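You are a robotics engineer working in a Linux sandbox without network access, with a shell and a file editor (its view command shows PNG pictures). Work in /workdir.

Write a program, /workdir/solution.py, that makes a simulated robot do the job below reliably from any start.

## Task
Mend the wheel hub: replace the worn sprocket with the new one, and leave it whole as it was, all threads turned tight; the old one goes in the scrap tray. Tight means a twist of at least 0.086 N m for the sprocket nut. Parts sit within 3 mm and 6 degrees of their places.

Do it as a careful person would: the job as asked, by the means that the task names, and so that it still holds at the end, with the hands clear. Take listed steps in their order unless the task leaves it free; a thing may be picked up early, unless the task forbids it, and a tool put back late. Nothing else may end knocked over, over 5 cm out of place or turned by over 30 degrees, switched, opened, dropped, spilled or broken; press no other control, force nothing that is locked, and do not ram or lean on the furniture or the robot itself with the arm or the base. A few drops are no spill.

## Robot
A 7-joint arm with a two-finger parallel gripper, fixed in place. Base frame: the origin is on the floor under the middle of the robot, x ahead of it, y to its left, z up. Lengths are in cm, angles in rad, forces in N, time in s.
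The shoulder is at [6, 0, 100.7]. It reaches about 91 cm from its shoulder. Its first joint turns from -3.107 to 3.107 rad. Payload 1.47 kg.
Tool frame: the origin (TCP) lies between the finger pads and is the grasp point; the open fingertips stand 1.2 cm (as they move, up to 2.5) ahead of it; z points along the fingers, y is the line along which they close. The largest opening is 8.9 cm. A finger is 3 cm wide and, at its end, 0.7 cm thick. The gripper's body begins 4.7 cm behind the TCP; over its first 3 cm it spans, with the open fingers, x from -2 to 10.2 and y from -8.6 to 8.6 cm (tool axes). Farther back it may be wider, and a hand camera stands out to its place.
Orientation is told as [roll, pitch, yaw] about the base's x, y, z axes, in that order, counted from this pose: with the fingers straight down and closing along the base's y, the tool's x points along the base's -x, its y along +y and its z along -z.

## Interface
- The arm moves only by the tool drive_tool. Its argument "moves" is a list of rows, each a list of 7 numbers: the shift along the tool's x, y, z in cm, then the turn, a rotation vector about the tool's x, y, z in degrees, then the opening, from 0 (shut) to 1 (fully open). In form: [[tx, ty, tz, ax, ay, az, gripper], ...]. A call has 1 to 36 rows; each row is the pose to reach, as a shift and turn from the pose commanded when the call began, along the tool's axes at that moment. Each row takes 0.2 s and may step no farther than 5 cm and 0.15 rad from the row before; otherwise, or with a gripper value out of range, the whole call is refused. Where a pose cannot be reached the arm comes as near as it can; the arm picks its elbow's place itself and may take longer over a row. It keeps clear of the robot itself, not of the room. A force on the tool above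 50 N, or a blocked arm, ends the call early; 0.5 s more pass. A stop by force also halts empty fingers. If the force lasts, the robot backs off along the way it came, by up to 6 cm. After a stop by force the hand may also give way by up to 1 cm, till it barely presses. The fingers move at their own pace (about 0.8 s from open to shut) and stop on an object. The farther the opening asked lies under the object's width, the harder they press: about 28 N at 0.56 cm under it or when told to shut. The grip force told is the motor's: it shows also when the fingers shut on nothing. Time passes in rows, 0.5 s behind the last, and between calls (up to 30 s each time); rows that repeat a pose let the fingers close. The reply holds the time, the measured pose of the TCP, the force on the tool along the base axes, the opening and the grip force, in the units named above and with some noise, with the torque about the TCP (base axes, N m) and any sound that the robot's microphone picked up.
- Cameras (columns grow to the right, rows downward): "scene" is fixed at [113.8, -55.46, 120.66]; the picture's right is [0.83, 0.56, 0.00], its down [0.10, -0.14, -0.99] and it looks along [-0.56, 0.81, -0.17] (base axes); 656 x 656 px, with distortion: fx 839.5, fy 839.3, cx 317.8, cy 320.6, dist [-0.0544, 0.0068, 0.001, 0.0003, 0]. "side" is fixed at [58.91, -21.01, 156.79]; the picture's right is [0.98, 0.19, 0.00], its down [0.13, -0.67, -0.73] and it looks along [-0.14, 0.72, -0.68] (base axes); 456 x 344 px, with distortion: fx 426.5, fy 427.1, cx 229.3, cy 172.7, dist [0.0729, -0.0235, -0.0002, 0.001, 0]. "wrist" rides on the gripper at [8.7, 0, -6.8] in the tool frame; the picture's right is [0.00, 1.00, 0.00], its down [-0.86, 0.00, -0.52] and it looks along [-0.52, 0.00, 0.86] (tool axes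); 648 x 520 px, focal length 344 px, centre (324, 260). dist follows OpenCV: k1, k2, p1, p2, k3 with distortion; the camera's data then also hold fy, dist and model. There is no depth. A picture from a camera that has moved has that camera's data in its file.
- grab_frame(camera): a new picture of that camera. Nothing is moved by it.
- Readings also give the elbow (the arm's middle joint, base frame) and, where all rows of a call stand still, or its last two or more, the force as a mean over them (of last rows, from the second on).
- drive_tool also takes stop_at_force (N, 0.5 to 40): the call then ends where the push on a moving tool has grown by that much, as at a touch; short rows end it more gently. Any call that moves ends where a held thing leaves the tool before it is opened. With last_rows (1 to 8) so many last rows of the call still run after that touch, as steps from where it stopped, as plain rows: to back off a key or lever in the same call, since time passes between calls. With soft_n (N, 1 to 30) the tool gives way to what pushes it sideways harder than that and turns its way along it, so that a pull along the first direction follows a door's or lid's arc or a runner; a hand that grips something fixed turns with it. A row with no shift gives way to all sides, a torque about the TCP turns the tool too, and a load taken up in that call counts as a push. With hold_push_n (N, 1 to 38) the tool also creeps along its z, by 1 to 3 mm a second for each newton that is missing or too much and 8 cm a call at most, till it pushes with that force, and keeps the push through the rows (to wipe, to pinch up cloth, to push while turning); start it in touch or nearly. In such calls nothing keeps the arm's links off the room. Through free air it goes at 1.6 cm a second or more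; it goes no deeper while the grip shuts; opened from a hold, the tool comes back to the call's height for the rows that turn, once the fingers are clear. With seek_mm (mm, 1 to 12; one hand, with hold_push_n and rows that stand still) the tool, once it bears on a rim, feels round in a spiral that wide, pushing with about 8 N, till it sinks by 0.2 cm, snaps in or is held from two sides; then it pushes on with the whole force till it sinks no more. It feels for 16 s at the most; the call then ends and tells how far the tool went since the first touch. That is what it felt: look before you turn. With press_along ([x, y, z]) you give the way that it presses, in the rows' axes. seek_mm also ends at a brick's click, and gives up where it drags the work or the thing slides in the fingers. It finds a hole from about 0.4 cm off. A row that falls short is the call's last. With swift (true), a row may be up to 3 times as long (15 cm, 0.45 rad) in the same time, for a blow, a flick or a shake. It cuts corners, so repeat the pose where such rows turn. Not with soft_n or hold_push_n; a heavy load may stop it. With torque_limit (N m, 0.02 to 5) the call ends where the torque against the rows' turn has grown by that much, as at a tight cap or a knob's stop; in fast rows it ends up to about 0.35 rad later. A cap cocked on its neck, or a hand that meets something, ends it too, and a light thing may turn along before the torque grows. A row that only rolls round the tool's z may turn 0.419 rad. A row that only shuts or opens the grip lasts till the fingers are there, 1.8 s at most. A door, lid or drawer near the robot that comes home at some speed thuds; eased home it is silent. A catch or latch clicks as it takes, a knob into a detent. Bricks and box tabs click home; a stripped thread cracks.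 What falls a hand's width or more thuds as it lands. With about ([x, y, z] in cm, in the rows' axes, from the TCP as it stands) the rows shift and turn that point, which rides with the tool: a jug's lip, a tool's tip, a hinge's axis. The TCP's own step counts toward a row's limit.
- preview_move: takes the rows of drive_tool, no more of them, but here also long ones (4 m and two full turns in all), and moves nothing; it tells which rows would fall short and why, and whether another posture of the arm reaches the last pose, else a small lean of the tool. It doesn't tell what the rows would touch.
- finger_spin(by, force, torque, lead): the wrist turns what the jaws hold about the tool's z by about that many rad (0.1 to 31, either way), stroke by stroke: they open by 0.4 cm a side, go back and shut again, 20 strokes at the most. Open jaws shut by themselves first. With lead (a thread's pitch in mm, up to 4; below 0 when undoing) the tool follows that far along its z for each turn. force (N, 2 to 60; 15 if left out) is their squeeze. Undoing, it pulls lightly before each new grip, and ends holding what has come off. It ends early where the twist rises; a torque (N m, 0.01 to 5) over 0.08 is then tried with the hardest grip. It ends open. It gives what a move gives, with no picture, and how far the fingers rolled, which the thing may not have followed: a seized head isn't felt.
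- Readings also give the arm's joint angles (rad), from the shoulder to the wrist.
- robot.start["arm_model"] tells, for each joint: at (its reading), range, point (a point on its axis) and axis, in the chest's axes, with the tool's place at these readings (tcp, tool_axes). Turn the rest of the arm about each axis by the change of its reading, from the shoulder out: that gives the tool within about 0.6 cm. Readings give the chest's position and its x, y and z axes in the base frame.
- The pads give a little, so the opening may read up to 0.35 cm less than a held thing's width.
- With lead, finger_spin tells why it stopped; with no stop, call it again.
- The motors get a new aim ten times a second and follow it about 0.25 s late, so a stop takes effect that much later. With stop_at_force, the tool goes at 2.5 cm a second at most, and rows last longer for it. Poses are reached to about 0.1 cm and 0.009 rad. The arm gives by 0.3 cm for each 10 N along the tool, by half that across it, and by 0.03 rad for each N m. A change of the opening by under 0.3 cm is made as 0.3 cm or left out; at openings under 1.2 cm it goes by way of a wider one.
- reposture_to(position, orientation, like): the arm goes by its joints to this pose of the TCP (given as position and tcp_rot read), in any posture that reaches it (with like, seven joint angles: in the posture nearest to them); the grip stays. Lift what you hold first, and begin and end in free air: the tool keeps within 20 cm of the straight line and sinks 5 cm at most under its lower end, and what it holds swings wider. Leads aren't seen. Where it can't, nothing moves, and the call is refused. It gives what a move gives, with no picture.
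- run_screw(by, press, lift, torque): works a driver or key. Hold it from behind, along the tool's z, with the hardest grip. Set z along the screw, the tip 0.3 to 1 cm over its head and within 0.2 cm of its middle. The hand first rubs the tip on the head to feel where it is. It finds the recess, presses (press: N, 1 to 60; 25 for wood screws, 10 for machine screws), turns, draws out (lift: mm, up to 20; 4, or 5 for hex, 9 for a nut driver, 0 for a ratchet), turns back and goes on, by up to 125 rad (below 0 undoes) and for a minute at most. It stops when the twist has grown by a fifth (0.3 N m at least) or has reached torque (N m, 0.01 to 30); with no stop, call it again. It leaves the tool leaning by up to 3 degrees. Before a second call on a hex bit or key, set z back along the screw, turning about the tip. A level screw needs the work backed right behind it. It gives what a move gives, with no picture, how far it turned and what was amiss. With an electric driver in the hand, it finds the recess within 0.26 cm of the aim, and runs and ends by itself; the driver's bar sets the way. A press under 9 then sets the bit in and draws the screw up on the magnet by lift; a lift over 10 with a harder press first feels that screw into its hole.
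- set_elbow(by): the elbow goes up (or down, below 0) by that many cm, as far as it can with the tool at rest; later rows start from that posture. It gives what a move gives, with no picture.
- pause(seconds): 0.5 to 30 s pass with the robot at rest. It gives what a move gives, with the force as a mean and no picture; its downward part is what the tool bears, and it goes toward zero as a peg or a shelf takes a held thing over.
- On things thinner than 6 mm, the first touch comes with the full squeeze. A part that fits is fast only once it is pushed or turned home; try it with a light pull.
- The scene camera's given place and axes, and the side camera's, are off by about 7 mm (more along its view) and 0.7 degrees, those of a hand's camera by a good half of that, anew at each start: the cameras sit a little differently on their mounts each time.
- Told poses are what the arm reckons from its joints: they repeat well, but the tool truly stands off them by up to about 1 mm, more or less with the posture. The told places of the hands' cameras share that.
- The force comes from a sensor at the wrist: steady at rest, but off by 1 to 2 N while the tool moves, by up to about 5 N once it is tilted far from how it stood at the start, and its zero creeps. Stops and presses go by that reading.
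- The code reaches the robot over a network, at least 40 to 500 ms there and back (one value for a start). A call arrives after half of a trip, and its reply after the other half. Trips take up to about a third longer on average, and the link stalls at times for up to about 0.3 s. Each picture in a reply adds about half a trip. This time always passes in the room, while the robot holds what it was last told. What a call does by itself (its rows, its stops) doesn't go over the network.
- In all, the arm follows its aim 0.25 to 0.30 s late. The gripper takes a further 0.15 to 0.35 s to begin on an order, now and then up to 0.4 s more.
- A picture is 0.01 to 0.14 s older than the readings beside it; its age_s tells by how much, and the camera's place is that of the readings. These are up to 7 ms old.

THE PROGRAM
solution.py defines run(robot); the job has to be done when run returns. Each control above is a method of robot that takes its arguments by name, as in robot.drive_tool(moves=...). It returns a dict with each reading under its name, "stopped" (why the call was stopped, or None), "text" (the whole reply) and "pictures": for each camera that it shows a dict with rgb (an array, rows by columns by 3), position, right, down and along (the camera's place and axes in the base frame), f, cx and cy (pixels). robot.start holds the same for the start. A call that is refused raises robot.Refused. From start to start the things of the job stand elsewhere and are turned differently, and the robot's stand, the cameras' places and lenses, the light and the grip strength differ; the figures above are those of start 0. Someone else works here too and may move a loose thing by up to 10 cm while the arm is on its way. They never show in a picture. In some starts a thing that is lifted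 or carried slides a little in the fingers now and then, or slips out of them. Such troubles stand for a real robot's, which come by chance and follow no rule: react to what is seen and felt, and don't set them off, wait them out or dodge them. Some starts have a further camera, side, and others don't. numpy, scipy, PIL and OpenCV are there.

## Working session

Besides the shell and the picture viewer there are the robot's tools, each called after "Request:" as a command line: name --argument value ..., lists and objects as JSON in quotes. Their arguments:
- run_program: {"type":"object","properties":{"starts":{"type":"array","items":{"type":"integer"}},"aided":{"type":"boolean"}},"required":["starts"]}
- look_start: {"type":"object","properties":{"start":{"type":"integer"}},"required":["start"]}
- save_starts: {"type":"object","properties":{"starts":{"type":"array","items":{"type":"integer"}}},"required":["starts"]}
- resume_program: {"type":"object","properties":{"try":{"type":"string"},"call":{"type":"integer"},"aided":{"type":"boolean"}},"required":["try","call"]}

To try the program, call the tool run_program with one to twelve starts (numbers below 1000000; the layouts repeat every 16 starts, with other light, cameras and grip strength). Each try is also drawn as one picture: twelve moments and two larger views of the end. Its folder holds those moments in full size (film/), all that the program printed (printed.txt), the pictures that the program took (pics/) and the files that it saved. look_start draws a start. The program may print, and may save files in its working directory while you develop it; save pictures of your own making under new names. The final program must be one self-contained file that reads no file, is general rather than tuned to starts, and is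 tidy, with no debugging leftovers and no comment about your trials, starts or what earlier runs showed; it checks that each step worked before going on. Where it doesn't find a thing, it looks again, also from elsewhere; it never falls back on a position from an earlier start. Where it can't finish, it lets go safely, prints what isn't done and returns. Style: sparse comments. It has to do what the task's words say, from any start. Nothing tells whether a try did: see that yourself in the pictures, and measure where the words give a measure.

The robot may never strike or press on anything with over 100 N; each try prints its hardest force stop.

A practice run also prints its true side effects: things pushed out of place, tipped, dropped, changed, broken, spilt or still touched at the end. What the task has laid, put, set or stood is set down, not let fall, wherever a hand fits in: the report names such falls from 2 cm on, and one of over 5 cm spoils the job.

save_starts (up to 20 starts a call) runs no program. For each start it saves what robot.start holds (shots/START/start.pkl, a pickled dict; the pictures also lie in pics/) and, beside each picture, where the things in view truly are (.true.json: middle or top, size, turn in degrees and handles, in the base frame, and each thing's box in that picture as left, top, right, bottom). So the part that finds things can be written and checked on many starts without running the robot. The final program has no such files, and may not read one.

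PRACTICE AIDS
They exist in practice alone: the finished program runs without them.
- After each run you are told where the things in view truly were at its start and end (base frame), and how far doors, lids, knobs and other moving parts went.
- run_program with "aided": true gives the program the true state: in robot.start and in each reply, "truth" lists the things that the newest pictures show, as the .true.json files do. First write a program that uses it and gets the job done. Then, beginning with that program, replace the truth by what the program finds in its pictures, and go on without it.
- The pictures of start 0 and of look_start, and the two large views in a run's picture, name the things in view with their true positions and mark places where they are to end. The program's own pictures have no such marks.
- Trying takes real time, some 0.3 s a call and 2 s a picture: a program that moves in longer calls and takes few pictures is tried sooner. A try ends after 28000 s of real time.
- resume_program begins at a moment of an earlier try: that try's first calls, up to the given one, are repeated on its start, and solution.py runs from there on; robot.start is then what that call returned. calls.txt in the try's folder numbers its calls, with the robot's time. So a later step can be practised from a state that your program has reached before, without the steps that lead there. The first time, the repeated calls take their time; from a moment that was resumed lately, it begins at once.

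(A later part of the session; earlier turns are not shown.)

```bash
cd /workdir && cat dev/build.sh && dev/build.sh && wc -l dev/*.py && cat dev/p1_vision.py
```

```text
#!/bin/bash
cd /workdir
cat dev/p1_vision.py dev/p2_nuts.py dev/p3_scene.py dev/p4_arm.py dev/p5_job.py > dev/final.py
if [ "$1" = final ]; then cp dev/final.py solution.py; else cat dev/final.py dev/harness.py $1 > solution.py; fi
python3 -c "import ast;ast.parse(open('solution.py').read())" && wc -l dev/final.py
1240 dev/final.py
    56 dev/base.py
  1240 dev/final.py
   955 dev/final_old.py
    69 dev/harness.py
     9 dev/lib.py
    11 dev/mont.py
   119 dev/n2.py
    15 dev/nutset.py
   305 dev/p1_vision.py
    79 dev/p2_nuts.py
    36 dev/p3_scene.py
   153 dev/p4_arm.py
   667 dev/p5_job.py
     4 dev/pics.py
    22 dev/rect.py
     8 dev/shots.py
    26 dev/t_bench.py
    27 dev/t_cal.py
    23 dev/t_cal2.py
    26 dev/t_cal3.py
    12 dev/t_find.py
    24 dev/t_nut.py
    16 dev/t_nut2.py
    16 dev/t_scene.py
    41 dev/t_shape.py
    20 dev/t_tilt.py
    12 dev/t_x.py
    50 dev/x_drop.py
    18 dev/x_far.py
    24 dev/x_rec.py
    21 dev/x_sdrop.py
    25 dev/x_twist.py
    33 dev/x_window.py
  4162 total
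"""Replace the worn sprocket on a wheel hub: nuts off, sprockets swapped, nuts on and tight."""
from functools import cached_property
from itertools import combinations, product

import cv2
import numpy as np
from scipy.optimize import least_squares
from scipy.spatial.transform import Rotation

# Part sizes in cm. A sprocket's frame lies in the middle of its top face, its windows on the axes.
THICK, BORE, ROOT, TIP, WEB = 0.6, 2.88, 7.0, 7.9, 8.25
HUB_HEIGHT, STUD_CIRCLE, STUD, PITCH = 9.8, 4.1, 0.9, 0.125
HUB_STEPS, STUD_STEPS = ((BORE, 0.3), (4.0, -THICK), (5.6, -1.5), (6.8, -3.4)), ((0.4, STUD), (0.9, -THICK))
RACK_HEIGHT = 1.2
NUT_HEIGHT, NUT_HOLE, NUT_FLATS, FLANGE, FLANGE_THICK = 1.0, 0.4, 1.3, 0.85, 0.15
CROSSWISE = (0, 2, 1, 3)
TRAY_SIZE, TRAY_RIM, TRAY_FLOOR = 20.0, 3.0, 0.4

# The hand: shut fingertips stand FINGERTIP ahead of the TCP, which is NUT_GRASP above a held nut's middle.
FINGERTIP, FINGER_WIDTH, FULL_WIDTH, NUT_GRASP = 2.43, 3.0, 8.9, 2.3
HAND = np.array([*product((-1.5, -0.5, 0.5, 1.5), (-2.2, -1.5, 1.5, 2.2), (2.3, 0)), *product((-2, 2), (-6, 0, 6), (-4.7, -8)),
                 *product((-4, 4), (-5, 0, 5), (-9, -14, -20)), *product((6, 10.2), (-3, 3), (-4.7, -9))])
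TIPS = np.array([[0, -1.8, FINGERTIP], [0, 1.8, FINGERTIP]])
FINGERS_IN_WINDOWS = np.array([*product((-1.5, -0.5, 0.5, 1.5), (-5.1, -4.3, 4.3, 5.1), (0, -1.0))])
FINGERS_SHOW = 0.6
OPEN, AROUND_NUT, ON_SPROCKET, SHUT = 1.0, 0.35, 0.8, 0.0
SNUG, TIGHT = 0.11, 0.15
TIPPING = 1.08
SHOULDER, REACH, ARM_LENGTH, WRIST_BACK, WRIST_ASIDE = np.array([6.0, 0.0, 100.7]), 85.0, 63.9, 24.7, 7.6
REST = np.diag([-1.0, 1.0, -1.0])
UP = np.array([0.0, 0.0, 1.0])


class Stuck(Exception):
    pass


class Slipped(Exception):
    pass


def turn(vector):
    return Rotation.from_rotvec(vector).as_matrix()


def wrap(angle, period=2 * np.pi):
    return (angle + period / 2) % period - period / 2


def heading(angle):
    return np.stack([np.cos(angle), np.sin(angle), np.zeros_like(angle)], -1)


def ramp(x, low, high):
    return np.clip((x - low) / (high - low), 0, 1)


def merit(match):
    return match[0]


class Pose:
    def __init__(self, p, R):
        self.p, self.R = np.array(p, float), np.array(R, float)

    def __mul__(self, other):
        return Pose(self.apply(other.p), self.R @ other.R)

    def apply(self, points):
        return np.asarray(points) @ self.R.T + self.p

    def inverse(self):
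        return Pose(-self.p @ self.R, self.R.T)

    def nudged(self, step):
        return self * Pose(step[:3], turn(step[3:6]))

    @property
    def yaw(self):
        return np.arctan2(self.R[1, 0], self.R[0, 0])

    @property
    def tilt(self):
        return np.arccos(min(1.0, abs(self.R[2, 2])))


def level(p, yaw):
    return Pose(p, turn(yaw * UP))


class View:
    """A picture with its camera. Colours are log ratios against the surroundings' cast."""

    def __init__(self, picture, mount=np.zeros(6), cast=None):
        axes = np.array([picture[k] for k in ("right", "down", "along")], float).T
        self.told = Pose(picture["position"], Rotation.from_matrix(axes).as_matrix())
        self.camera = self.told.nudged(mount)
        self.focal = np.array([picture["f"], picture.get("fy", picture["f"])])
        self.centre = np.array([picture["cx"], picture["cy"]]) - 0.5
        self.dist = picture.get("dist", np.zeros(5))
        self.rgb = np.asarray(picture["rgb"], np.float32)
        logs = np.log(cv2.GaussianBlur(self.rgb, (0, 0), 0.7) + 8)
        chroma = logs[..., :2] - logs[..., 1:]
        self.cast = np.median(chroma.reshape(-1, 2), 0) if cast is None else cast
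        self.chroma = chroma - self.cast

    @cached_property
    def edges(self):
        """For each pixel the edge's direction as a doubled angle, of length 0 to 1 by its contrast."""
        logs = cv2.GaussianBlur(np.log(self.rgb + 12), (0, 0), 0.5)
        grey = logs.mean(2, keepdims=True)
        layers = np.dstack([grey, 2 * cv2.GaussianBlur(logs - grey, (0, 0), 0.8)])
        dx, dy = cv2.Sobel(layers, -1, 1, 0) / 8, cv2.Sobel(layers, -1, 0, 1) / 8
        xx, yy, xy = (cv2.GaussianBlur(np.sum(a * b, 2), (0, 0), 0.6) for a, b in ((dx, dx), (dy, dy), (dx, dy)))
        return cv2.GaussianBlur(np.dstack([yy - xx, -2 * xy]) / (xx + yy + 0.03 ** 2)[..., None], (0, 0), 0.8)

    def project(self, points, camera=None):
        q = (camera or self.camera).inverse().apply(points)
        depth = np.maximum(q[..., 2], 1e-3)
        x, y = np.clip(q[..., 0] / depth, -2, 2), np.clip(q[..., 1] / depth, -2, 2)
        k1, k2, p1, p2, k3 = self.dist
        r = np.minimum(x * x + y * y, 1.0)
        gain = 1 + r * (k1 + r * (k2 + r * k3))
        bent = [x * gain + 2 * p1 * x * y + p2 * (r + 2 * x * x), y * gain + p1 * (r + 2 * y * y) + 2 * p2 * x * y]
        return np.stack(bent, -1) * self.focal + self.centre

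    def sees(self, uv, margin=0):
        return np.all((uv >= margin) & (uv <= np.array(self.rgb.shape[1::-1]) - 1 - margin), -1)

    def paint(self, name):
        u, w = self.chroma[..., 0], self.chroma[..., 1]
        if name == "worn":
            return ramp(u, 0.07, 0.15) * ramp(u, 0.6, 0.45) * ramp(w - u, 0.12, 0.02) * ramp(w, -0.06, 0.02)
        if name == "new":
            return ramp(w, 0.14, 0.26) * ramp(w - u, 0.06, 0.16)
        if name == "grey":
            return ramp(np.maximum(u, w), 0.12, 0.05) * ramp(-u - w, 0.45, 0.25)
        return ramp(-u - w, 0.25, 0.45)

    def plan(self, image, frame, half, scale):
        """The image laid onto the frame's xy plane, with the mask of what the camera sees of it."""
        steps = np.arange(-round(half * scale), round(half * scale) + 1) / scale
        x, y = np.meshgrid(steps, steps)
        uv = self.project(frame.apply(np.stack([x, y, 0 * x], -1)))
        return sample(image, uv), self.sees(uv)


def sample(image, uv):
    uv = uv.astype(np.float32)
    return cv2.remap(np.asarray(image, np.float32), uv[..., 0], uv[..., 1], cv2.INTER_LINEAR, borderMode=cv2.BORDER_REPLICATE)


def correlate(image, kernel):
    return cv2.filter2D(np.asarray(image, np.float32), -1, np.asarray(kernel, np.float32), borderType=cv2.BORDER_CONSTANT)


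def peak(score, frame, scale):
    row, column = np.unravel_index(np.argmax(score), score.shape)
    return frame.apply((np.array([column, row, 0]) - np.array([1, 1, 0]) * (len(score) // 2)) / scale)


def disc_grid(radius, scale):
    steps = np.arange(-int(radius * scale), int(radius * scale) + 1) / scale
    return np.meshgrid(steps, steps)


def window_outline(t):
    radial = 5.29 + np.cos(t) - 0.08 * np.cos(2 * t) + 0.1 * np.cos(3 * t)
    sideways = 2.68 * np.sin(t) + 0.1 * np.sin(2 * t) + 0.19 * np.sin(3 * t)
    return np.stack([radial, sideways, 0 * t], -1)


def sprocket_edges(bare):
    """Points on the rims of the openings, with normals that point into them."""
    t = (np.arange(32) + 0.5) * np.pi / 16
    rim = window_outline(t)
    inward = np.cross(UP, window_outline(t + 1e-3) - rim)
    inward /= np.linalg.norm(inward, axis=1, keepdims=True)
    points, normals = [], []
    for k in range(4):
        quarter = turn(k * np.pi / 2 * UP)
        points.append(rim @ quarter.T)
        normals.append(inward @ quarter.T)
    if bare:
        ring = heading(np.arange(48) * np.pi / 24)
        points.append(BORE * ring)
        normals.append(-ring)
    return np.vstack(points), np.vstack(normals)


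def match_sprocket(view, name, frame, half, scale=3.0, turns=12):
    """Best score and pose of a sprocket that lies in the frame's plane."""
    paint, seen = view.plan(cv2.GaussianBlur(view.paint(name), (0, 0), 1.0), frame, half, scale)
    paint = paint * seen
    x, y = disc_grid(10, scale)
    radius, best = np.hypot(x, y), (-1.0, None)
    for yaw in np.arange(turns) * np.pi / 2 / turns:
        off = wrap(np.arctan2(y, x) - yaw, np.pi / 2)
        window = ((radius * np.cos(off) - 5.2) / 1.05) ** 2 + (radius * np.sin(off) / 2.4) ** 2 < 1
        solid = (radius > BORE) & (radius < ROOT) & ~window
        around = (radius > TIP + 0.2) & (radius < 10)
        kernel = solid / solid.sum() - sum(m / m.sum() for m in (window, radius < BORE - 0.3, around)) / 3
        score = correlate(paint, kernel)
        if score.max() > best[0]:
            best = (float(score.max()), Pose(peak(score, frame, scale), frame.R @ turn(yaw * UP)))
    return best


def spot_sprocket(view, name, point, heights, half, scale=3.0, turns=12):
    return max((match_sprocket(view, name, level([*point[:2], z], 0), half, scale, turns) for z in heights), key=merit)


def locate_sprocket(view, name, point, heights, half):
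    """Best score and pose of a sprocket that lies level at one of the heights, or leans on something."""
    matches = [spot_sprocket(view, name, point, heights, half)]
    if 0.2 < merit(matches[0]) < 0.7:
        eye, ray = view.camera.p, matches[0][1].p - view.camera.p
        for z, (tilt, count) in product(np.arange(min(heights) + 1.4, max(heights), 2), ((0.35, 6), (0.7, 12), (1.0, 12))):
            frames = [Pose(eye + ray * (z - eye[2]) / ray[2], turn(tilt * axis)) for axis in heading(np.arange(count) * 2 * np.pi / count)]
            matches += [match_sprocket(view, name, frame, 16) for frame in frames]
    return max(matches, key=merit)


def trace_edges(view, pose, bare, reach):
    """Model points on the sprocket's silhouette, and where the picture has them along their normals."""
    points, normals = sprocket_edges(bare)
    eye = pose.inverse().apply(view.camera.p)
    wall_shows = np.sum(normals * (eye - points), 1) > 0
    points = points - THICK * np.outer(wall_shows, UP)
    uv = view.project(pose.apply(points))
    tangent = view.project(pose.apply(points + 0.01 * np.cross(UP, normals))) - uv
    across = tangent[:, ::-1] * [1, -1] / np.linalg.norm(tangent, axis=1, keepdims=True)
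    outward = view.project(pose.apply(points + 0.01 * normals)) - uv
    across *= np.sign(np.sum(across * outward, 1))[:, None]
    pixels = max(2.5, reach * view.focal[0] / np.linalg.norm(eye))
    steps = np.arange(-int(2 * pixels) - 8, int(2 * pixels) + 9) / 2
    lines = uv[:, None] + steps[:, None] * across[:, None]
    chroma = sample(view.chroma, lines)
    own = np.median(sample(view.chroma, view.project(pose.apply(solid_spots()))[None])[0], 0)
    unlike = np.minimum(np.linalg.norm(chroma - own, axis=2) / np.linalg.norm(own), 1.0)
    rise = np.zeros_like(unlike)
    rise[:, 4:-4] = (unlike[:, 8:] + unlike[:, 6:-2] - unlike[:, 2:-6] - unlike[:, :-8]) / 2
    rise[:, np.abs(steps) > pixels] = 0
    rough = np.argmax(rise, 1)
    colours = sample(view.rgb, lines)
    slope = np.zeros_like(unlike)
    slope[:, 1:-1] = np.linalg.norm(colours[:, 2:] - colours[:, :-2], axis=2)
    near = np.abs(np.arange(len(steps)) - rough[:, None]) <= 3
    crest = np.argmax(slope * near, 1)
    weight = slope ** 2 * (np.abs(np.arange(len(steps)) - crest[:, None]) <= 2) + 1e-9
    found = uv + across * (weight @ steps / weight.sum(1))[:, None]
    good = (rise.max(1) > 0.3) & view.sees(uv, 6)
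    return points[good], found[good], across[good]


def solid_spots():
    angles = np.arange(24) * np.pi / 12
    return np.vstack([6.65 * heading(angles), 5.6 * heading(np.pi / 4 + np.arange(4) * np.pi / 2)])


def edge_errors(view, pose, edges, camera=None):
    points, found, across = edges
    return np.sum((view.project(pose.apply(points), camera) - found) * across, 1)


def fit_sprocket(view, pose, bare, reach=0.7, firm=(0, 0, 0, 1, 1, 0)):
    """The pose that fits the edges, and the share of them that agree. firm holds axes near the guess."""
    guess, step, share = pose, np.zeros(6), 0.0
    for span, softness in ((reach, 2.0), (reach * 0.6, 1.0), (0.25, 0.6), (0.12, 0.4)):
        edges = trace_edges(view, pose, bare, span)
        if len(edges[0]) < 20:
            return pose, 0.0
        step = least_squares(lambda s: np.r_[robust(edge_errors(view, guess.nudged(s), edges), softness), s * firm],
                             step, x_scale=[1, 1, 1, 0.1, 0.1, 0.1]).x
        if np.linalg.norm(step[:3]) > 8:
            return guess, 0.0
        pose = guess.nudged(step)
        share = np.sum(np.abs(edge_errors(view, pose, edges)) < 0.8) / len(sprocket_edges(bare)[0])
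    return pose, share


def robust(errors, softness):
    return np.sign(errors) * softness * np.sqrt(np.log1p((errors / softness) ** 2))


def calibrate(views, poses):
    """The hand camera's mounting error and the hub's pose, from views of the sprocket on it."""
    edges = [trace_edges(view, pose, False, 0.12) for view, pose in zip(views, poses)]

    def errors(x, softness):
        hub = poses[0].nudged(x[6:])
        misses = [edge_errors(v, hub, e, v.told.nudged(x[:6])) for v, e in zip(views, edges)]
        return np.r_[robust(np.concatenate(misses), softness), x[:3] * 3, x[3:6] * 150, hub.R[:2, 2] * 1000]

    x = np.zeros(12)
    for softness in (20.0, 2.0, 0.7):
        x = least_squares(errors, x, args=(softness,), x_scale=[1, 1, 1, 0.05, 0.05, 0.05] * 2).x
    return x[:6], poses[0].nudged(x[6:]), float(np.median(np.abs(errors(x, 100.0))))


def camera_offset(pictures, tools):
    """By how much the hand camera's told places stand off the tool's readings, along the base axes."""
    axes = np.vstack([np.c_[tool.R, np.eye(3)] for tool in tools])
    spans = np.concatenate([picture["position"] - tool.p for picture, tool in zip(pictures, tools)])
    return np.linalg.lstsq(axes, spans, rcond=None)[0][3:]
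```

```bash
cd /workdir && cat dev/p2_nuts.py dev/p3_scene.py
```

```text
def nut_model():
    """Points on a nut's edges with short strokes along them. Its frame lies in its middle, the flange below, a flat on x."""
    t = (np.arange(30) + 0.5) * np.pi / 15 - np.pi / 6
    ring, flat = heading(t), heading(t - wrap(t, np.pi / 3))
    hexagon = ring * NUT_FLATS / 2 / np.sum(ring * flat, 1, keepdims=True)
    top, neck = NUT_HEIGHT / 2, FLANGE_THICK - NUT_HEIGHT / 2
    loops = [(hexagon, flat, top), (hexagon, flat, neck), (FLANGE * ring, ring, neck), (FLANGE * ring, ring, -top),
             (NUT_HOLE * ring, ring, top), (NUT_HOLE * ring, ring, -top)]
    points = [loop + z * UP for loop, _, z in loops]
    strokes = [np.cross(UP, normal) * np.linalg.norm(loop[1] - loop[0]) for loop, normal, _ in loops]
    for z in np.linspace(neck, top, 11)[1::2]:
        points.append(NUT_FLATS / np.sqrt(3) * heading(np.pi / 6 + np.arange(6) * np.pi / 3) + z * UP)
        strokes.append(np.tile((top - neck) / 5 * UP, (6, 1)))
    return np.vstack(points), np.vstack(strokes)


NUT_POINTS, NUT_STROKES = nut_model()
STANDING = [turn(yaw * UP) for yaw in np.arange(4) * np.pi / 12]
RESTING = STANDING + [R @ REST for R in STANDING] + [turn(yaw * UP) @ turn([0, 1.8, 0]) for yaw in np.arange(24) * np.pi / 12]


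def visible_edges(eye):
    x, y, z = np.moveaxis(NUT_POINTS[:, None] + np.outer(np.arange(0.1, 2, 0.1), eye / np.linalg.norm(eye)), 2, 0)
    in_hexagon = np.maximum(np.abs(x), np.abs(x) / 2 + np.abs(y) * np.sqrt(0.75)) < NUT_FLATS / 2 - 0.01
    in_flange = (np.hypot(x, y) < FLANGE - 0.01) & (z < FLANGE_THICK - NUT_HEIGHT / 2 - 0.01)
    return ~np.any((np.abs(z) < NUT_HEIGHT / 2 - 0.01) & (in_hexagon | in_flange), 1)


def nut_scores(view, pose, shifts):
    """How well the picture's edges follow those of a nut at the pose, for each shift of it."""
    shown = visible_edges(pose.inverse().apply(view.camera.p))
    uv = view.project(pose.apply(NUT_POINTS[shown]))
    strokes = (view.project(pose.apply(NUT_POINTS[shown] + NUT_STROKES[shown])) - uv) @ [1, 1j]
    wanted = strokes ** 2 / (np.abs(strokes) + 1e-9) / (np.abs(strokes).sum() + 1e-9)
    middles = view.project(pose.p + shifts)
    edges = sample(view.edges, (middles - view.project(pose.p))[:, None] + uv)
    return (edges[..., 0] @ wanted.real + edges[..., 1] @ wanted.imag) * view.sees(middles, 8)


def lattice(half, step, depths=(0,), ray=UP):
    x, y = disc_grid(half + 1e-6, 1 / step)
    return np.vstack([np.c_[x.ravel(), y.ravel(), 0 * x.ravel()] + depth * ray / ray[2] for depth in depths])


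def match_nut(views, point, half, turns=RESTING, depth=0.0):
    """Best score and pose of a nut whose middle is up to half beside the point, and up to depth along the first view's ray."""
    def best(pose, shifts):
        scores = np.mean([nut_scores(view, pose, shifts) for view in views], 0)
        return float(scores.max()), Pose(pose.p + shifts[np.argmax(scores)], pose.R)

    def polish(pose):
        for step in (0.08, 0.05, 0.03, 0.015):
            shifts = lattice(step, step, (-step, 0, step) if depth else (0,))
            score, pose = max((best(Pose(pose.p, turn(a * step * UP) @ pose.R), shifts) for a in (0, -1.2, 1.2)), key=merit)
        return score, pose

    shifts = lattice(half, 0.1, np.arange(-depth, depth + 0.01, 0.25), views[0].camera.p - point)
    rough = sorted((best(Pose(point, R), shifts) for R in turns), key=merit)
    return max((polish(pose) for _, pose in rough[-8:]), key=merit)


def new_specks(view, before, frame, half, scale=10.0):
    """Places in the frame's plane where the view has grey detail that an earlier view from the same spot lacks, plainest first."""
    (now, seen), (then, seen_then) = (v.plan(np.log(cv2.GaussianBlur(v.rgb, (0, 0), 0.7) + 12), frame, half, scale) for v in (view, before))
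    now -= cv2.GaussianBlur(np.clip(now - then, -0.2, 0.2), (0, 0), 2 * scale)
    leeway = np.ones((3, 3))
    change = np.maximum(now - cv2.dilate(then, leeway), cv2.erode(then, leeway) - now).max(2)
    detail = view.paint("grey") * ramp(np.linalg.norm(view.edges, axis=2), 0.1, 0.4)
    detail[int(FINGERS_SHOW * len(detail)):] = 0
    news = ramp(change, 0.04, 0.2) * view.plan(detail, frame, half, scale)[0] * seen * seen_then
    news = cv2.GaussianBlur(news, (0, 0), 0.5 * scale) - cv2.GaussianBlur(news, (0, 0), 1.5 * scale)
    specks = []
    while news.max() > 0.15 and len(specks) < 30:
        specks.append(peak(news, frame, scale))
        row, column = np.unravel_index(np.argmax(news), news.shape)
        cv2.circle(news, (int(column), int(row)), int(1.5 * scale), 0, -1)
    return specks


def match_tray(view, frame, half, scale=4.0):
    """Score and pose of the tray whose rim lies in the frame's plane."""
    evidence, seen = view.plan(2 * view.paint("blue") - 1, frame, half + 15, scale)
    evidence *= seen
    x, y = disc_grid(17, scale)
    pull = 1e-3 * np.hypot(*disc_grid(half + 15, scale))
    best = (-1.0, None)
    for yaw in np.radians(np.arange(-45, 45, 3)):
        spot = (x + 1j * y) * np.exp(-1j * yaw)
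        out = np.maximum(np.abs(spot.real), np.abs(spot.imag)) - TRAY_SIZE / 2
        kernel = ((out < 0) - 1.0 * ((out > 0) & (out < 2))) / (TRAY_SIZE * scale) ** 2
        score = correlate(evidence, kernel) - pull
        if score.max() > best[0]:
            best = (float(score.max()), Pose(peak(score, frame, scale), frame.R @ turn(yaw * UP)))
    return best


def bare_bench(views, frame, half, hidden, scale=2.0):
    """Distance to the nearest spot that isn't bare bench. Bare bench is grey, and its grain agrees between views."""
    def smooth(image, cm):
        return cv2.GaussianBlur(image, (0, 0), cm * scale)

    layers = []
    for view in views:
        grey, seen = view.plan(cv2.GaussianBlur(np.log(view.rgb.mean(2) + 8), (0, 0), 1.5), frame, half, scale)
        tint, _ = view.plan(np.linalg.norm(view.chroma, axis=2), frame, half, scale)
        grain = np.clip(grey - smooth(grey, 1.0), -0.06, 0.06) * seen
        layers.append((view.camera.p, grain, seen & (smooth(tint, 0.5) < 0.2)))
    agreement = 1.0 * (np.hypot(*disc_grid(half, scale)) < hidden)
    for (here, a, plain_a), (there, b, plain_b) in combinations(layers, 2):
        if np.linalg.norm(here - there) > 5:
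            match = smooth(a * b, 1.5) / np.sqrt(smooth(a * a, 1.5) * smooth(b * b, 1.5) + 1e-10)
            agreement = np.maximum(agreement, match * plain_a * plain_b)
    return cv2.distanceTransform(np.pad(agreement > 0.7, 1).astype(np.uint8), cv2.DIST_L2, 5)[1:-1, 1:-1] / scale
```

```bash
cd /workdir && cat dev/p4_arm.py
```

```text
def azimuth(point):
    return np.arctan2(point[1] - SHOULDER[1], point[0] - SHOULDER[0])


def apart(a, b):
    return float(np.hypot(a[0] - b[0], a[1] - b[1]))


def at_height(point, z):
    return np.array([point[0], point[1], z])


def downward(point, facing=None, pitch=0.0):
    """The tool with its fingers down and its camera toward facing, by default away from the robot."""
    facing = azimuth(point) if facing is None else facing
    return Pose(point, turn((facing + np.pi) * UP) @ turn([0, pitch, 0]) @ REST)


def backed(tool, distance):
    return Pose(tool.apply([0, 0, -distance]), tool.R)


def leaning(pose):
    """The rotation vector that leans a plumb tool into the pose."""
    return np.cross(-UP, pose.R[:, 2]) / np.sinc(pose.tilt / np.pi)


def wrist_roll(pose):
    return wrap(Pose(pose.p, turn(-leaning(pose)) @ pose.R).yaw - azimuth(pose.p))


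def eased(pose, pitch_only=False):
    """The pose, leaned outward as far as the arm's length asks for."""
    outward = heading(azimuth(pose.p))
    axis = np.cross(outward, UP)
    if pitch_only:
        axis = pose.R[:, 1] * np.sign(pose.R[:, 1] @ axis)
    for lean in np.arange(0, 0.8, 0.01):
        R = turn(lean * axis) @ pose.R
        aside = outward - (outward @ R[:, 2]) * R[:, 2]
        if np.linalg.norm(pose.p - WRIST_BACK * R[:, 2] - WRIST_ASIDE * aside / np.linalg.norm(aside) - SHOULDER) < ARM_LENGTH:
            break
    return Pose(pose.p, R)


class Arm:
    def __init__(self, robot):
        self.robot = robot
        self.mount, self.camera_offset, self.cast = np.zeros(6), np.zeros(3), None
        self.opening, self.held = OPEN, False
        self.read(robot.start)

    def read(self, reply):
        self.pose = self.aim = Pose(reply["position"], Rotation.from_euler("xyz", reply["tcp_rot"]).as_matrix() @ REST)
        self.width, self.last_joint = reply["grip_width"], reply["joint angles"][6]
        self.force = np.linalg.norm(reply["ft_force"])
        return reply

    def drive(self, poses, **options):
        steps = [self.aim.inverse() * pose for pose in poses]
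        rows = [[*s.p.tolist(), *Rotation.from_matrix(s.R).as_rotvec(degrees=True).tolist(), self.opening] for s in steps]
        reply = self.read(self.robot.drive_tool(moves=rows, **options))
        if not reply["stopped"] and np.linalg.norm(poses[-1].p - self.pose.p) < 0.2:
            miss = self.pose.inverse() * poses[-1]
            self.aim = self.pose.nudged(np.r_[miss.p, Rotation.from_matrix(miss.R).as_rotvec()] * 0.6)
        if self.held and (self.width < self.opening * FULL_WIDTH + 0.4 or "left the" in (reply["stopped"] or "")):
            self.held = False
            raise Slipped("a part has slipped out of the fingers")
        return reply

    def move(self, goal, step=3.0, feel=None):
        """Goes straight to the goal, or with feel to a touch of that many newtons. Tells whether it was stopped."""
        start = self.aim
        roll = wrap(wrist_roll(start) + self.last_joint) - self.last_joint
        swing = wrist_roll(goal) - roll + wrap(azimuth(goal.p) - azimuth(start.p))
        first, last, count = leaning(start), leaning(goal), 1
        while True:
            path = [eased(Pose(start.p + t * (goal.p - start.p), turn(first + t * (last - first)) @ turn(t * swing * UP) @ turn(-first) @ start.R))
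                    for t in np.arange(1, count + 1) / count]
            strides = [Rotation.from_matrix(a.R.T @ b.R).magnitude() for a, b in zip([start] + path, path)]
            needed = max(np.linalg.norm(goal.p - start.p) / step, count * max(strides) / 0.135, abs(swing) / 0.135)
            if needed <= count or count > 300:
                break
            count = int(needed) + 1
        options = {"stop_at_force": feel} if feel else {}
        for part in np.array_split(path, int(max(count / 34, abs(swing) / 2.4)) + 1):
            if self.drive([*part, part[-1]], **options)["stopped"]:
                return True
            if np.linalg.norm(self.pose.p - part[-1].p) > 0.3:
                break
        return False

    def reach(self, goal, within=0.4, step=3.0):
        for _ in range(5):
            if self.move(goal, step) or self.force > 16:
                self.shift(2 * UP, 1.0)
                raise Stuck("something is in the arm's way")
            miss = self.pose.p - goal.p
            if np.hypot(*miss[:2]) < within and abs(miss[2]) < max(within, 0.1):
                return
        if np.linalg.norm(miss) > 0.4:
            raise Stuck("the arm can't get to where it has to")

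    def shift(self, offset, step=3.0, feel=None):
        return self.move(Pose(self.aim.p + offset, self.aim.R), step, feel)

    def lower(self, z, feel=3.0, step=0.1):
        return self.shift((z - self.aim.p[2]) * UP, step, feel)

    def rise(self, z):
        self.move(Pose(at_height(self.aim.p, max(z, self.aim.p[2])), self.aim.R))

    def travel(self, goal, over):
        """Up, across at a height of at least over, and down."""
        if apart(self.pose.p, goal.p) > 1 or abs(wrap(self.pose.yaw - goal.yaw)) > 0.2:
            if self.pose.p[2] < over - 0.3:
                self.rise(over)
            if goal.p[2] < over - 0.3:
                self.reach(Pose(at_height(goal.p, over), goal.R), 1.0)
        self.reach(goal)

    def swing_to(self, goal):
        goal = eased(goal)
        like = [float(azimuth(goal.p)), 0.2, 0.0, 1.5, 0.0, 1.4, float(-wrist_roll(goal))]
        orientation = Rotation.from_matrix(goal.R @ REST).as_euler("xyz").tolist()
        self.read(self.robot.reposture_to(position=goal.p.tolist(), orientation=orientation, like=like))

    def jaws(self, opening):
        self.opening, self.held = opening, False
        self.drive([self.aim] * 7)
        return self.width

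    def grasp(self, opening, least, most):
        self.held = least < self.jaws(opening) < most
        return self.held

    def seek(self, force):
        self.drive([self.aim] * 3, hold_push_n=force, seek_mm=3)

    def spin(self, angle, torque):
        """Turns the nut between the jaws. Tells how far, and why it stopped."""
        self.opening, self.held = AROUND_NUT, False
        reply = self.read(self.robot.finger_spin(by=angle, torque=torque, lead=float(np.sign(angle)) * PITCH * 10))
        return abs(reply.get("fingers rolled", 0.0)), reply["stopped"] or ""

    def picture(self):
        picture = self.robot.grab_frame(camera="wrist")["pictures"]["wrist"]
        return {**picture, "position": picture["position"] - self.camera_offset}

    def look(self):
        return View(self.picture(), self.mount, self.cast)
```

```bash
cd /workdir && sed -n 1,330p dev/p5_job.py
```

```text
def nearest_turn(pose, yaw):
    """The sprocket's pose, turned by whole quarters to lie nearest to yaw."""
    quarters = round(wrap(yaw - pose.yaw) / (np.pi / 2))
    return pose * level([0, 0, 0], quarters * np.pi / 2)


def levelled(pose):
    return level(pose.p, pose.yaw) if pose.tilt < 0.06 else pose


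def stands(nut):
    return nut.R[2, 2] > 0.9


def strain(tool):
    roll = abs(wrist_roll(tool))
    return 0.3 * roll + 3 * (roll > 2.9)


def intrusion(points, posts):
    """How deep the points sink into upright cylinders, each given by its top and its radius."""
    return sum(max(0, np.minimum(radius + 0.4 - np.hypot(*(points - top)[:, :2].T), top[2] + 0.1 - points[:, 2]).max())
               for top, radius in posts)


class Job:
    def __init__(self, robot):
        self.robot, self.arm = robot, Arm(robot)
        self.hub = self.tray = self.rest = self.room = self.in_hand = None
        self.sprockets, self.nuts = {}, {}
        self.views, self.stations, self.parking, self.queue = [], [], [], []
        self.steps = [("find the hub, the tray and the new sprocket", self.survey),
                      ("take the nuts off", self.remove_nuts),
                      ("lay the worn sprocket in the scrap tray", self.scrap_worn),
                      ("gather the nuts", self.gather_nuts),
                      ("put the new sprocket on the hub", self.mount_new),
                      ("run the nuts on", self.fit_nuts),
                      ("tighten the nuts", self.tighten_nuts),
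                      ("check the finished work", self.inspect)]

    @property
    def top(self):
        return self.hub.p[2]

    @property
    def bench(self):
        return self.top - HUB_HEIGHT

    def stud(self, k):
        return self.hub.apply(STUD_CIRCLE * heading(np.pi / 4 + k * np.pi / 2))

    def hub_posts(self, studs):
        return ([(self.hub.p + z * UP, radius) for radius, z in HUB_STEPS]
                + [(self.stud(k) + z * UP, radius) for k in studs for radius, z in STUD_STEPS])

    def travel(self, goal):
        highest = max(pose.p[2] + TIP * np.sin(pose.tilt) for pose in self.sprockets.values())
        self.arm.travel(goal, max(self.top + 5.5, highest + 5))

    def look_at(self, point, height, facing=None):
        self.travel(downward(point + height * UP, facing))
        return self.arm.look()

    # Finding things

    def survey(self):
        self.measure_hub(self.find_hub())
        self.find_tray()
        self.rest = self.find_sprocket("new")
        self.choose_parking()
        self.record_surroundings()

    def glimpses(self):
        """Batches of pictures to find the hub in: those of the start, then others from the hand's camera."""
        yield self.robot.start["pictures"].values()
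        start = self.arm.pose.p
        for offset in (0, 0.7, -0.7, 1.4, -1.4, 2.1, -2.1):
            point = at_height(SHOULDER + 32 * heading(np.array(np.clip(azimuth(start) + offset, -2.8, 2.8))), start[2] + 5)
            try:
                self.arm.swing_to(downward(point, pitch=0.7))
            except self.robot.Refused:
                continue
            yield [self.arm.picture()]

    def find_hub(self):
        heights = SHOULDER[2] + np.arange(-30, 12, 3.0)
        for pictures in self.glimpses():
            guesses = [spot_sprocket(View(picture), "worn", SHOULDER + [14, 0, 0], heights, 80, 1.5, 4) for picture in pictures]
            for score, guess in sorted(guesses, key=merit, reverse=True):
                if score < 0.33:
                    break
                try:
                    self.arm.swing_to(downward(guess.p + 23 * UP))
                except self.robot.Refused:
                    continue
                self.arm.jaws(OPEN)
                view = self.arm.look()
                score, pose = spot_sprocket(view, "worn", guess.p, guess.p[2] + np.arange(-9, 8, 1.5), 20)
                pose, share = fit_sprocket(view, pose, False, firm=(0, 0, 0, 100, 100, 0))
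                if score > 0.4 and share > 0.3:
                    self.arm.cast = view.cast
                    return level(pose.p, pose.yaw)
        raise Stuck("the hub is nowhere to be seen")

    def measure_hub(self, guess):
        """Views the hub from all round, for its pose and for how the hand's camera sits on its mount."""
        arm, facing = self.arm, azimuth(guess.p)
        for _ in range(2):
            pictures, tools = [], []
            for roll, height, pitch in ((0, 20, 0), (0, 9, 0), (2.1, 9, 0), (0, 12, 0.45), (-2.1, 9, 0), (-2.1, 16, 0), (-1, 9, 0.35)):
                arm.reach(downward(guess.p + height * UP, facing + roll, pitch))
                pictures.append(arm.picture())
                tools.append(arm.pose)
            offset = camera_offset(pictures, tools)
            arm.camera_offset = arm.camera_offset + offset
            pictures = [{**picture, "position": picture["position"] - offset} for picture in pictures]
            views, poses = [], []
            for picture in pictures:
                view = View(picture, cast=arm.cast)
                pose, share = fit_sprocket(view, nearest_turn(match_sprocket(view, "worn", guess, 14)[1], guess.yaw), False)
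                if share > 0.3:
                    views.append(view)
                    poses.append(pose)
            if len(views) >= 5:
                arm.mount, hub, residual = calibrate(views, poses)
                if residual < 0.6:
                    self.hub = self.sprockets["worn"] = level(hub.p, hub.yaw)
                    self.views = [View(picture, arm.mount, arm.cast) for picture in pictures]
                    self.room = bare_bench(self.views, level(at_height(hub.p, self.bench), 0), 40, 15)
                    return
        raise Stuck("the hub can't be measured")

    def lookouts(self, guess, height):
        """Views from over the guess, then from places round it and round the hub."""
        yield self.look_at(guess, height)
        for centre, radius in ((guess, 9), (self.hub.p, 18)):
            for angle in azimuth(centre) + np.pi * np.array([1, 0.5, -0.5]):
                yield self.look_at(at_height(centre + radius * heading(angle), guess[2]), height + 4)

    def find_tray(self):
        rim = level(at_height(self.hub.p, self.bench + TRAY_RIM), 0)
        guess = self.tray or max((match_tray(view, rim, 35) for view in self.views), key=merit)[1]
        for view in self.lookouts(guess.p, 24):
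            score, pose = match_tray(view, level(guess.p, 0), 35)
            if score > 0.4 and apart(pose.p, self.arm.pose.p) > 3:
                score, pose = match_tray(self.look_at(pose.p, 24), level(pose.p, 0), 10)
            if score > 0.4:
                self.tray = pose
                return
        raise Stuck("the scrap tray can't be found")

    def find_sprocket(self, name):
        heights = self.bench + np.array([THICK, THICK + RACK_HEIGHT, 3.2, HUB_HEIGHT, HUB_HEIGHT + 1.5])
        guess = self.sprockets.get(name) or max(
            (spot_sprocket(view, name, self.hub.p, heights[1:2], 45) for view in self.views), key=merit)[1]
        for view in self.lookouts(guess.p, 20):
            score, pose = locate_sprocket(view, name, guess.p, heights, 35)
            if score > 0.3 and apart(pose.p, self.arm.pose.p) > 6:
                view = self.look_at(pose.p, 20)
                score, pose = locate_sprocket(view, name, pose.p, heights, 15)
            pose, share = self.refine(view, pose)
            if score > 0.4 and share > 0.3:
                self.sprockets[name] = pose
                self.travel(levelled(pose) * downward(10 * UP, azimuth(pose.p) - pose.yaw))
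                pose, share = self.refine(self.arm.look(), pose)
                if share > 0.4:
                    self.sprockets[name] = pose
                    return pose
        raise Stuck(f"the {name} sprocket can't be found")

    def refine(self, view, pose, reach=0.7):
        return fit_sprocket(view, pose, apart(pose.p, self.hub.p) > 1.5, reach)

    def room_at(self, point):
        column, row = np.clip(np.round((point - self.hub.p)[:2] * 2).astype(int) + 80, 0, 160)
        return self.room[row, column]

    def choose_parking(self):
        def arc(angle):
            return [at_height(self.hub.p + 17.5 * heading(angle + 0.24 * k), self.bench) for k in range(4)]

        def worth(spots):
            return min(10, *map(self.room_at, spots)) - 0.03 * apart(np.mean(spots, 0), SHOULDER)

        self.parking = max(map(arc, np.radians(np.arange(0, 360, 4))), key=worth)
        if min(map(self.room_at, self.parking)) < 2.5:
            raise Stuck("there is no free place on the bench for the nuts")

    def record_surroundings(self):
        """Views of the bench without loose nuts, against which a stray one shows."""
        parking, hub = np.mean(self.parking, 0), self.hub.p
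        for point, pitch in ((parking, 0), (parking, 0.5), (hub, 0), (hub - 18 * heading(azimuth(hub)), 0), (self.tray.p, 0.3), (hub, 0.5)):
            tool = downward(at_height(point, self.top + 12), pitch=pitch)
            self.travel(tool)
            self.stations.append((tool, self.arm.look()))

    # Loose nuts. self.nuts holds where each nut's middle was last known to be.

    def awkwardness(self, tool, k):
        """Rates a pose of the hand at nut k: by what it would run into, by clutter near its camera, by the wrist's roll."""
        aim = tool.apply([0, 0, FINGERTIP])
        posts = self.hub_posts(j for j in range(4) if apart(self.stud(j), aim) > 0.6)
        posts += [(p + NUT_HEIGHT / 2 * UP, FLANGE) for j, p in self.nuts.items() if j != k]
        clutter = 0
        if aim[2] < self.top - 3:
            posts.append((self.hub.p, TIP))
            clutter = 7 - min(7, self.room_at(tool.apply([10, 0, 0])))
        return 4 * intrusion(tool.apply(HAND), posts) + 0.1 * clutter + strain(tool)

    def examine(self, k, point, view):
        """Score and pose of the nut that the view shows near the point, after close looks from three sides."""
        low = apart(point, self.hub.p) > 15 or point[2] > self.top - 3
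        height = 6 if low else self.top + 3.5 - point[2]
        facings = sorted(azimuth(point) + np.arange(-2, 4) * np.pi / 3 - 0.3,
                         key=lambda facing: self.awkwardness(downward(point + 2 * UP, facing), k))
        views = [view] + [self.look_at(point, height, facing) for facing in sorted(facings[:3])]
        return match_nut(views, point, 0.7, depth=1.0)

    def leads(self, k):
        """Places where nut k may be, in batches, each with the view that shows it."""
        view = self.look_at(self.nuts[k], max(10, self.top + 3.5 - self.nuts[k][2]))
        score, nut = match_nut([view], self.nuts[k], 1.5)
        yield view, [nut.p] if score > 0.3 else []
        for tool, before in self.stations:
            self.travel(tool)
            view, points = self.arm.look(), []
            for speck in new_specks(view, before, level(at_height(self.hub.p, self.bench + 1.5), 0), 45):
                raised = speck + (view.camera.p - speck) * (self.top - 0.2 - speck[2]) / (view.camera.p[2] - speck[2])
                points.append(raised if apart(raised, self.hub.p) < TIP else speck)
            others = [view.project(p) for j, p in self.nuts.items() if j != k]
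            points = [p for p in points if all(np.linalg.norm(view.project(p) - uv) > 14 for uv in others)]
            yield view, [p for p in points if apart(p, SHOULDER) < REACH][:5]

    def parked_nut(self, k):
        """The pose of nut k, if it stands where it was set down."""
        point = self.parking[k] + NUT_HEIGHT / 2 * UP
        if apart(self.nuts[k], point) < 2:
            score, nut = match_nut([self.look_at(point, 7)], point, 1.5)
            if score > 0.48 and stands(nut):
                self.nuts[k] = nut.p
                return nut
        return None

    def find_nut(self, k, misses):
        """The pose of nut k, wherever and however it lies. Places where a grip has missed count less."""
        found, examined = [(0.3, None)], []
        for view, points in self.leads(k):
            for point in points:
                if any(np.linalg.norm(point - p) < 1.0 for p in examined):
                    continue
                examined.append(point)
                score, nut = self.examine(k, point, view)
                doubts = sum(apart(nut.p, miss.apply(TIPS).mean(0)) < 1.2 for miss in misses)
                doubts += 3 * any(apart(nut.p, self.stud(j)) < 1.0 for j in range(4)) * (not stands(nut))
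                doubts += 10 * any(np.linalg.norm(nut.p - p) < 0.9 for j, p in self.nuts.items() if j != k)
                found.append((score - 0.05 * doubts, nut))
                if merit(found[-1]) > 0.38:
                    return nut
        nut = max(found, key=merit)[1]
        if nut is None:
            raise Stuck("a nut can't be found")
        return nut

    def under_sprocket(self, point):
        covered = any(np.linalg.norm(pose.p - self.hub.p) < 0.5 for pose in self.sprockets.values())
        return covered and apart(point, self.hub.p) < ROOT and point[2] < self.top - 0.5

    def best_grip(self, k, nut, misses):
        """A pose for the hand at the nut, unlike those that have missed, with the pitch and roll at which to set the nut down.

        A nut that doesn't stand is taken by its flange near the fingers' corner, so that pitching the hand tips it up.
        """
        lying = abs(nut.R[2, 2]) < 0.9
        first = np.arctan2(nut.R[1, 2], nut.R[0, 2]) if lying else nut.yaw
        support = nut.p[2] - (0.75 if lying else NUT_HEIGHT / 2)
        offsets = (0, 0.45, 0.95) if stands(nut) else (0.45,) if lying else (0.95,)
        options = []
        for n, pitch, offset in product(range(6), (0, -0.15, -0.3), offsets):
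            facing = first + n * np.pi / 3
            R = eased(downward(nut.p + 4 * UP, facing, pitch)).R
            rise = max(0.1 + FINGER_WIDTH / 2 * abs(R[2, 0]) + 2 * abs(R[2, 1]), 0.35 * stands(nut))
            tool = backed(Pose(at_height(nut.p + offset * heading(facing), support + rise), R), FINGERTIP)
            askew = wrap(facing - first) * lying
            tips = not stands(nut) and abs(askew) < 0.1
            cost = self.awkwardness(tool, k) + 3 * rise + 2 * tool.tilt + 2 * offset
            cost += (1.5 + 2 * abs(np.sin(askew))) * (lying and not tips)
            cost += sum(ramp(np.linalg.norm(tool.apply(TIPS) - miss.apply(TIPS), axis=1).mean(), 1.2, 0) * 2 for miss in misses)
            options.append((cost, tool, TIPPING if tips else np.arcsin(R[2, 0]), askew))
        return min(options, key=merit)[1:]

    def grip_nut(self, nut, tool):
        """Tells where the nut sits in the hand, or None where the fingers have got nothing."""
        arm = self.arm
        arm.opening = AROUND_NUT
        self.travel(backed(tool, 9 if tool.tilt > 0.05 else 4))
        if not arm.move(backed(tool, 2), 0.5, feel=4):
            score, seen = match_nut([arm.look()], nut.p, 0.8, [nut.R])
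            if score > 0.36:
                tool, nut = Pose(tool.p + seen.p - nut.p, tool.R), seen
            if score > 0.36 or not stands(nut):
                arm.reach(backed(tool, 1.8), 0.08)
                arm.move(tool, 0.2, feel=3)
                if arm.pose.p[2] < tool.p[2] + 0.4 and arm.grasp(SHUT, 0.85, 2.0):
                    return arm.pose.inverse().apply(nut.p)
        arm.jaws(AROUND_NUT)
        arm.move(backed(tool, 9), 1.0)
        return None

    def take_nut(self, k):
        """Takes up nut k upright and square in the fingers, if need be by way of its parking place.
        Tells where it sits in the hand."""
        arm, misses = self.arm, []
        for _ in range(16):
            arm.opening = OPEN
            nut = self.parked_nut(k) or self.find_nut(k, misses)
            self.nuts[k] = nut.p
            if self.under_sprocket(nut.p):
                raise Stuck("a nut lies under the sprocket")
            tool, pitch, roll = self.best_grip(k, nut, misses)
            misses.append(tool)
            in_hand = self.grip_nut(nut, tool)
            if in_hand is None:
                continue
            square = stands(nut) and arm.width < 1.45 and tool.tilt < 0.03 and abs(in_hand[0]) < 0.2
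            if square:
                score, seen = match_nut([arm.look()], nut.p, 0.6, STANDING)
                in_hand = arm.pose.inverse().apply(seen.p) if score > 0.4 else in_hand
            if arm.move(backed(arm.aim, 1.2), 0.2, feel=10):
```

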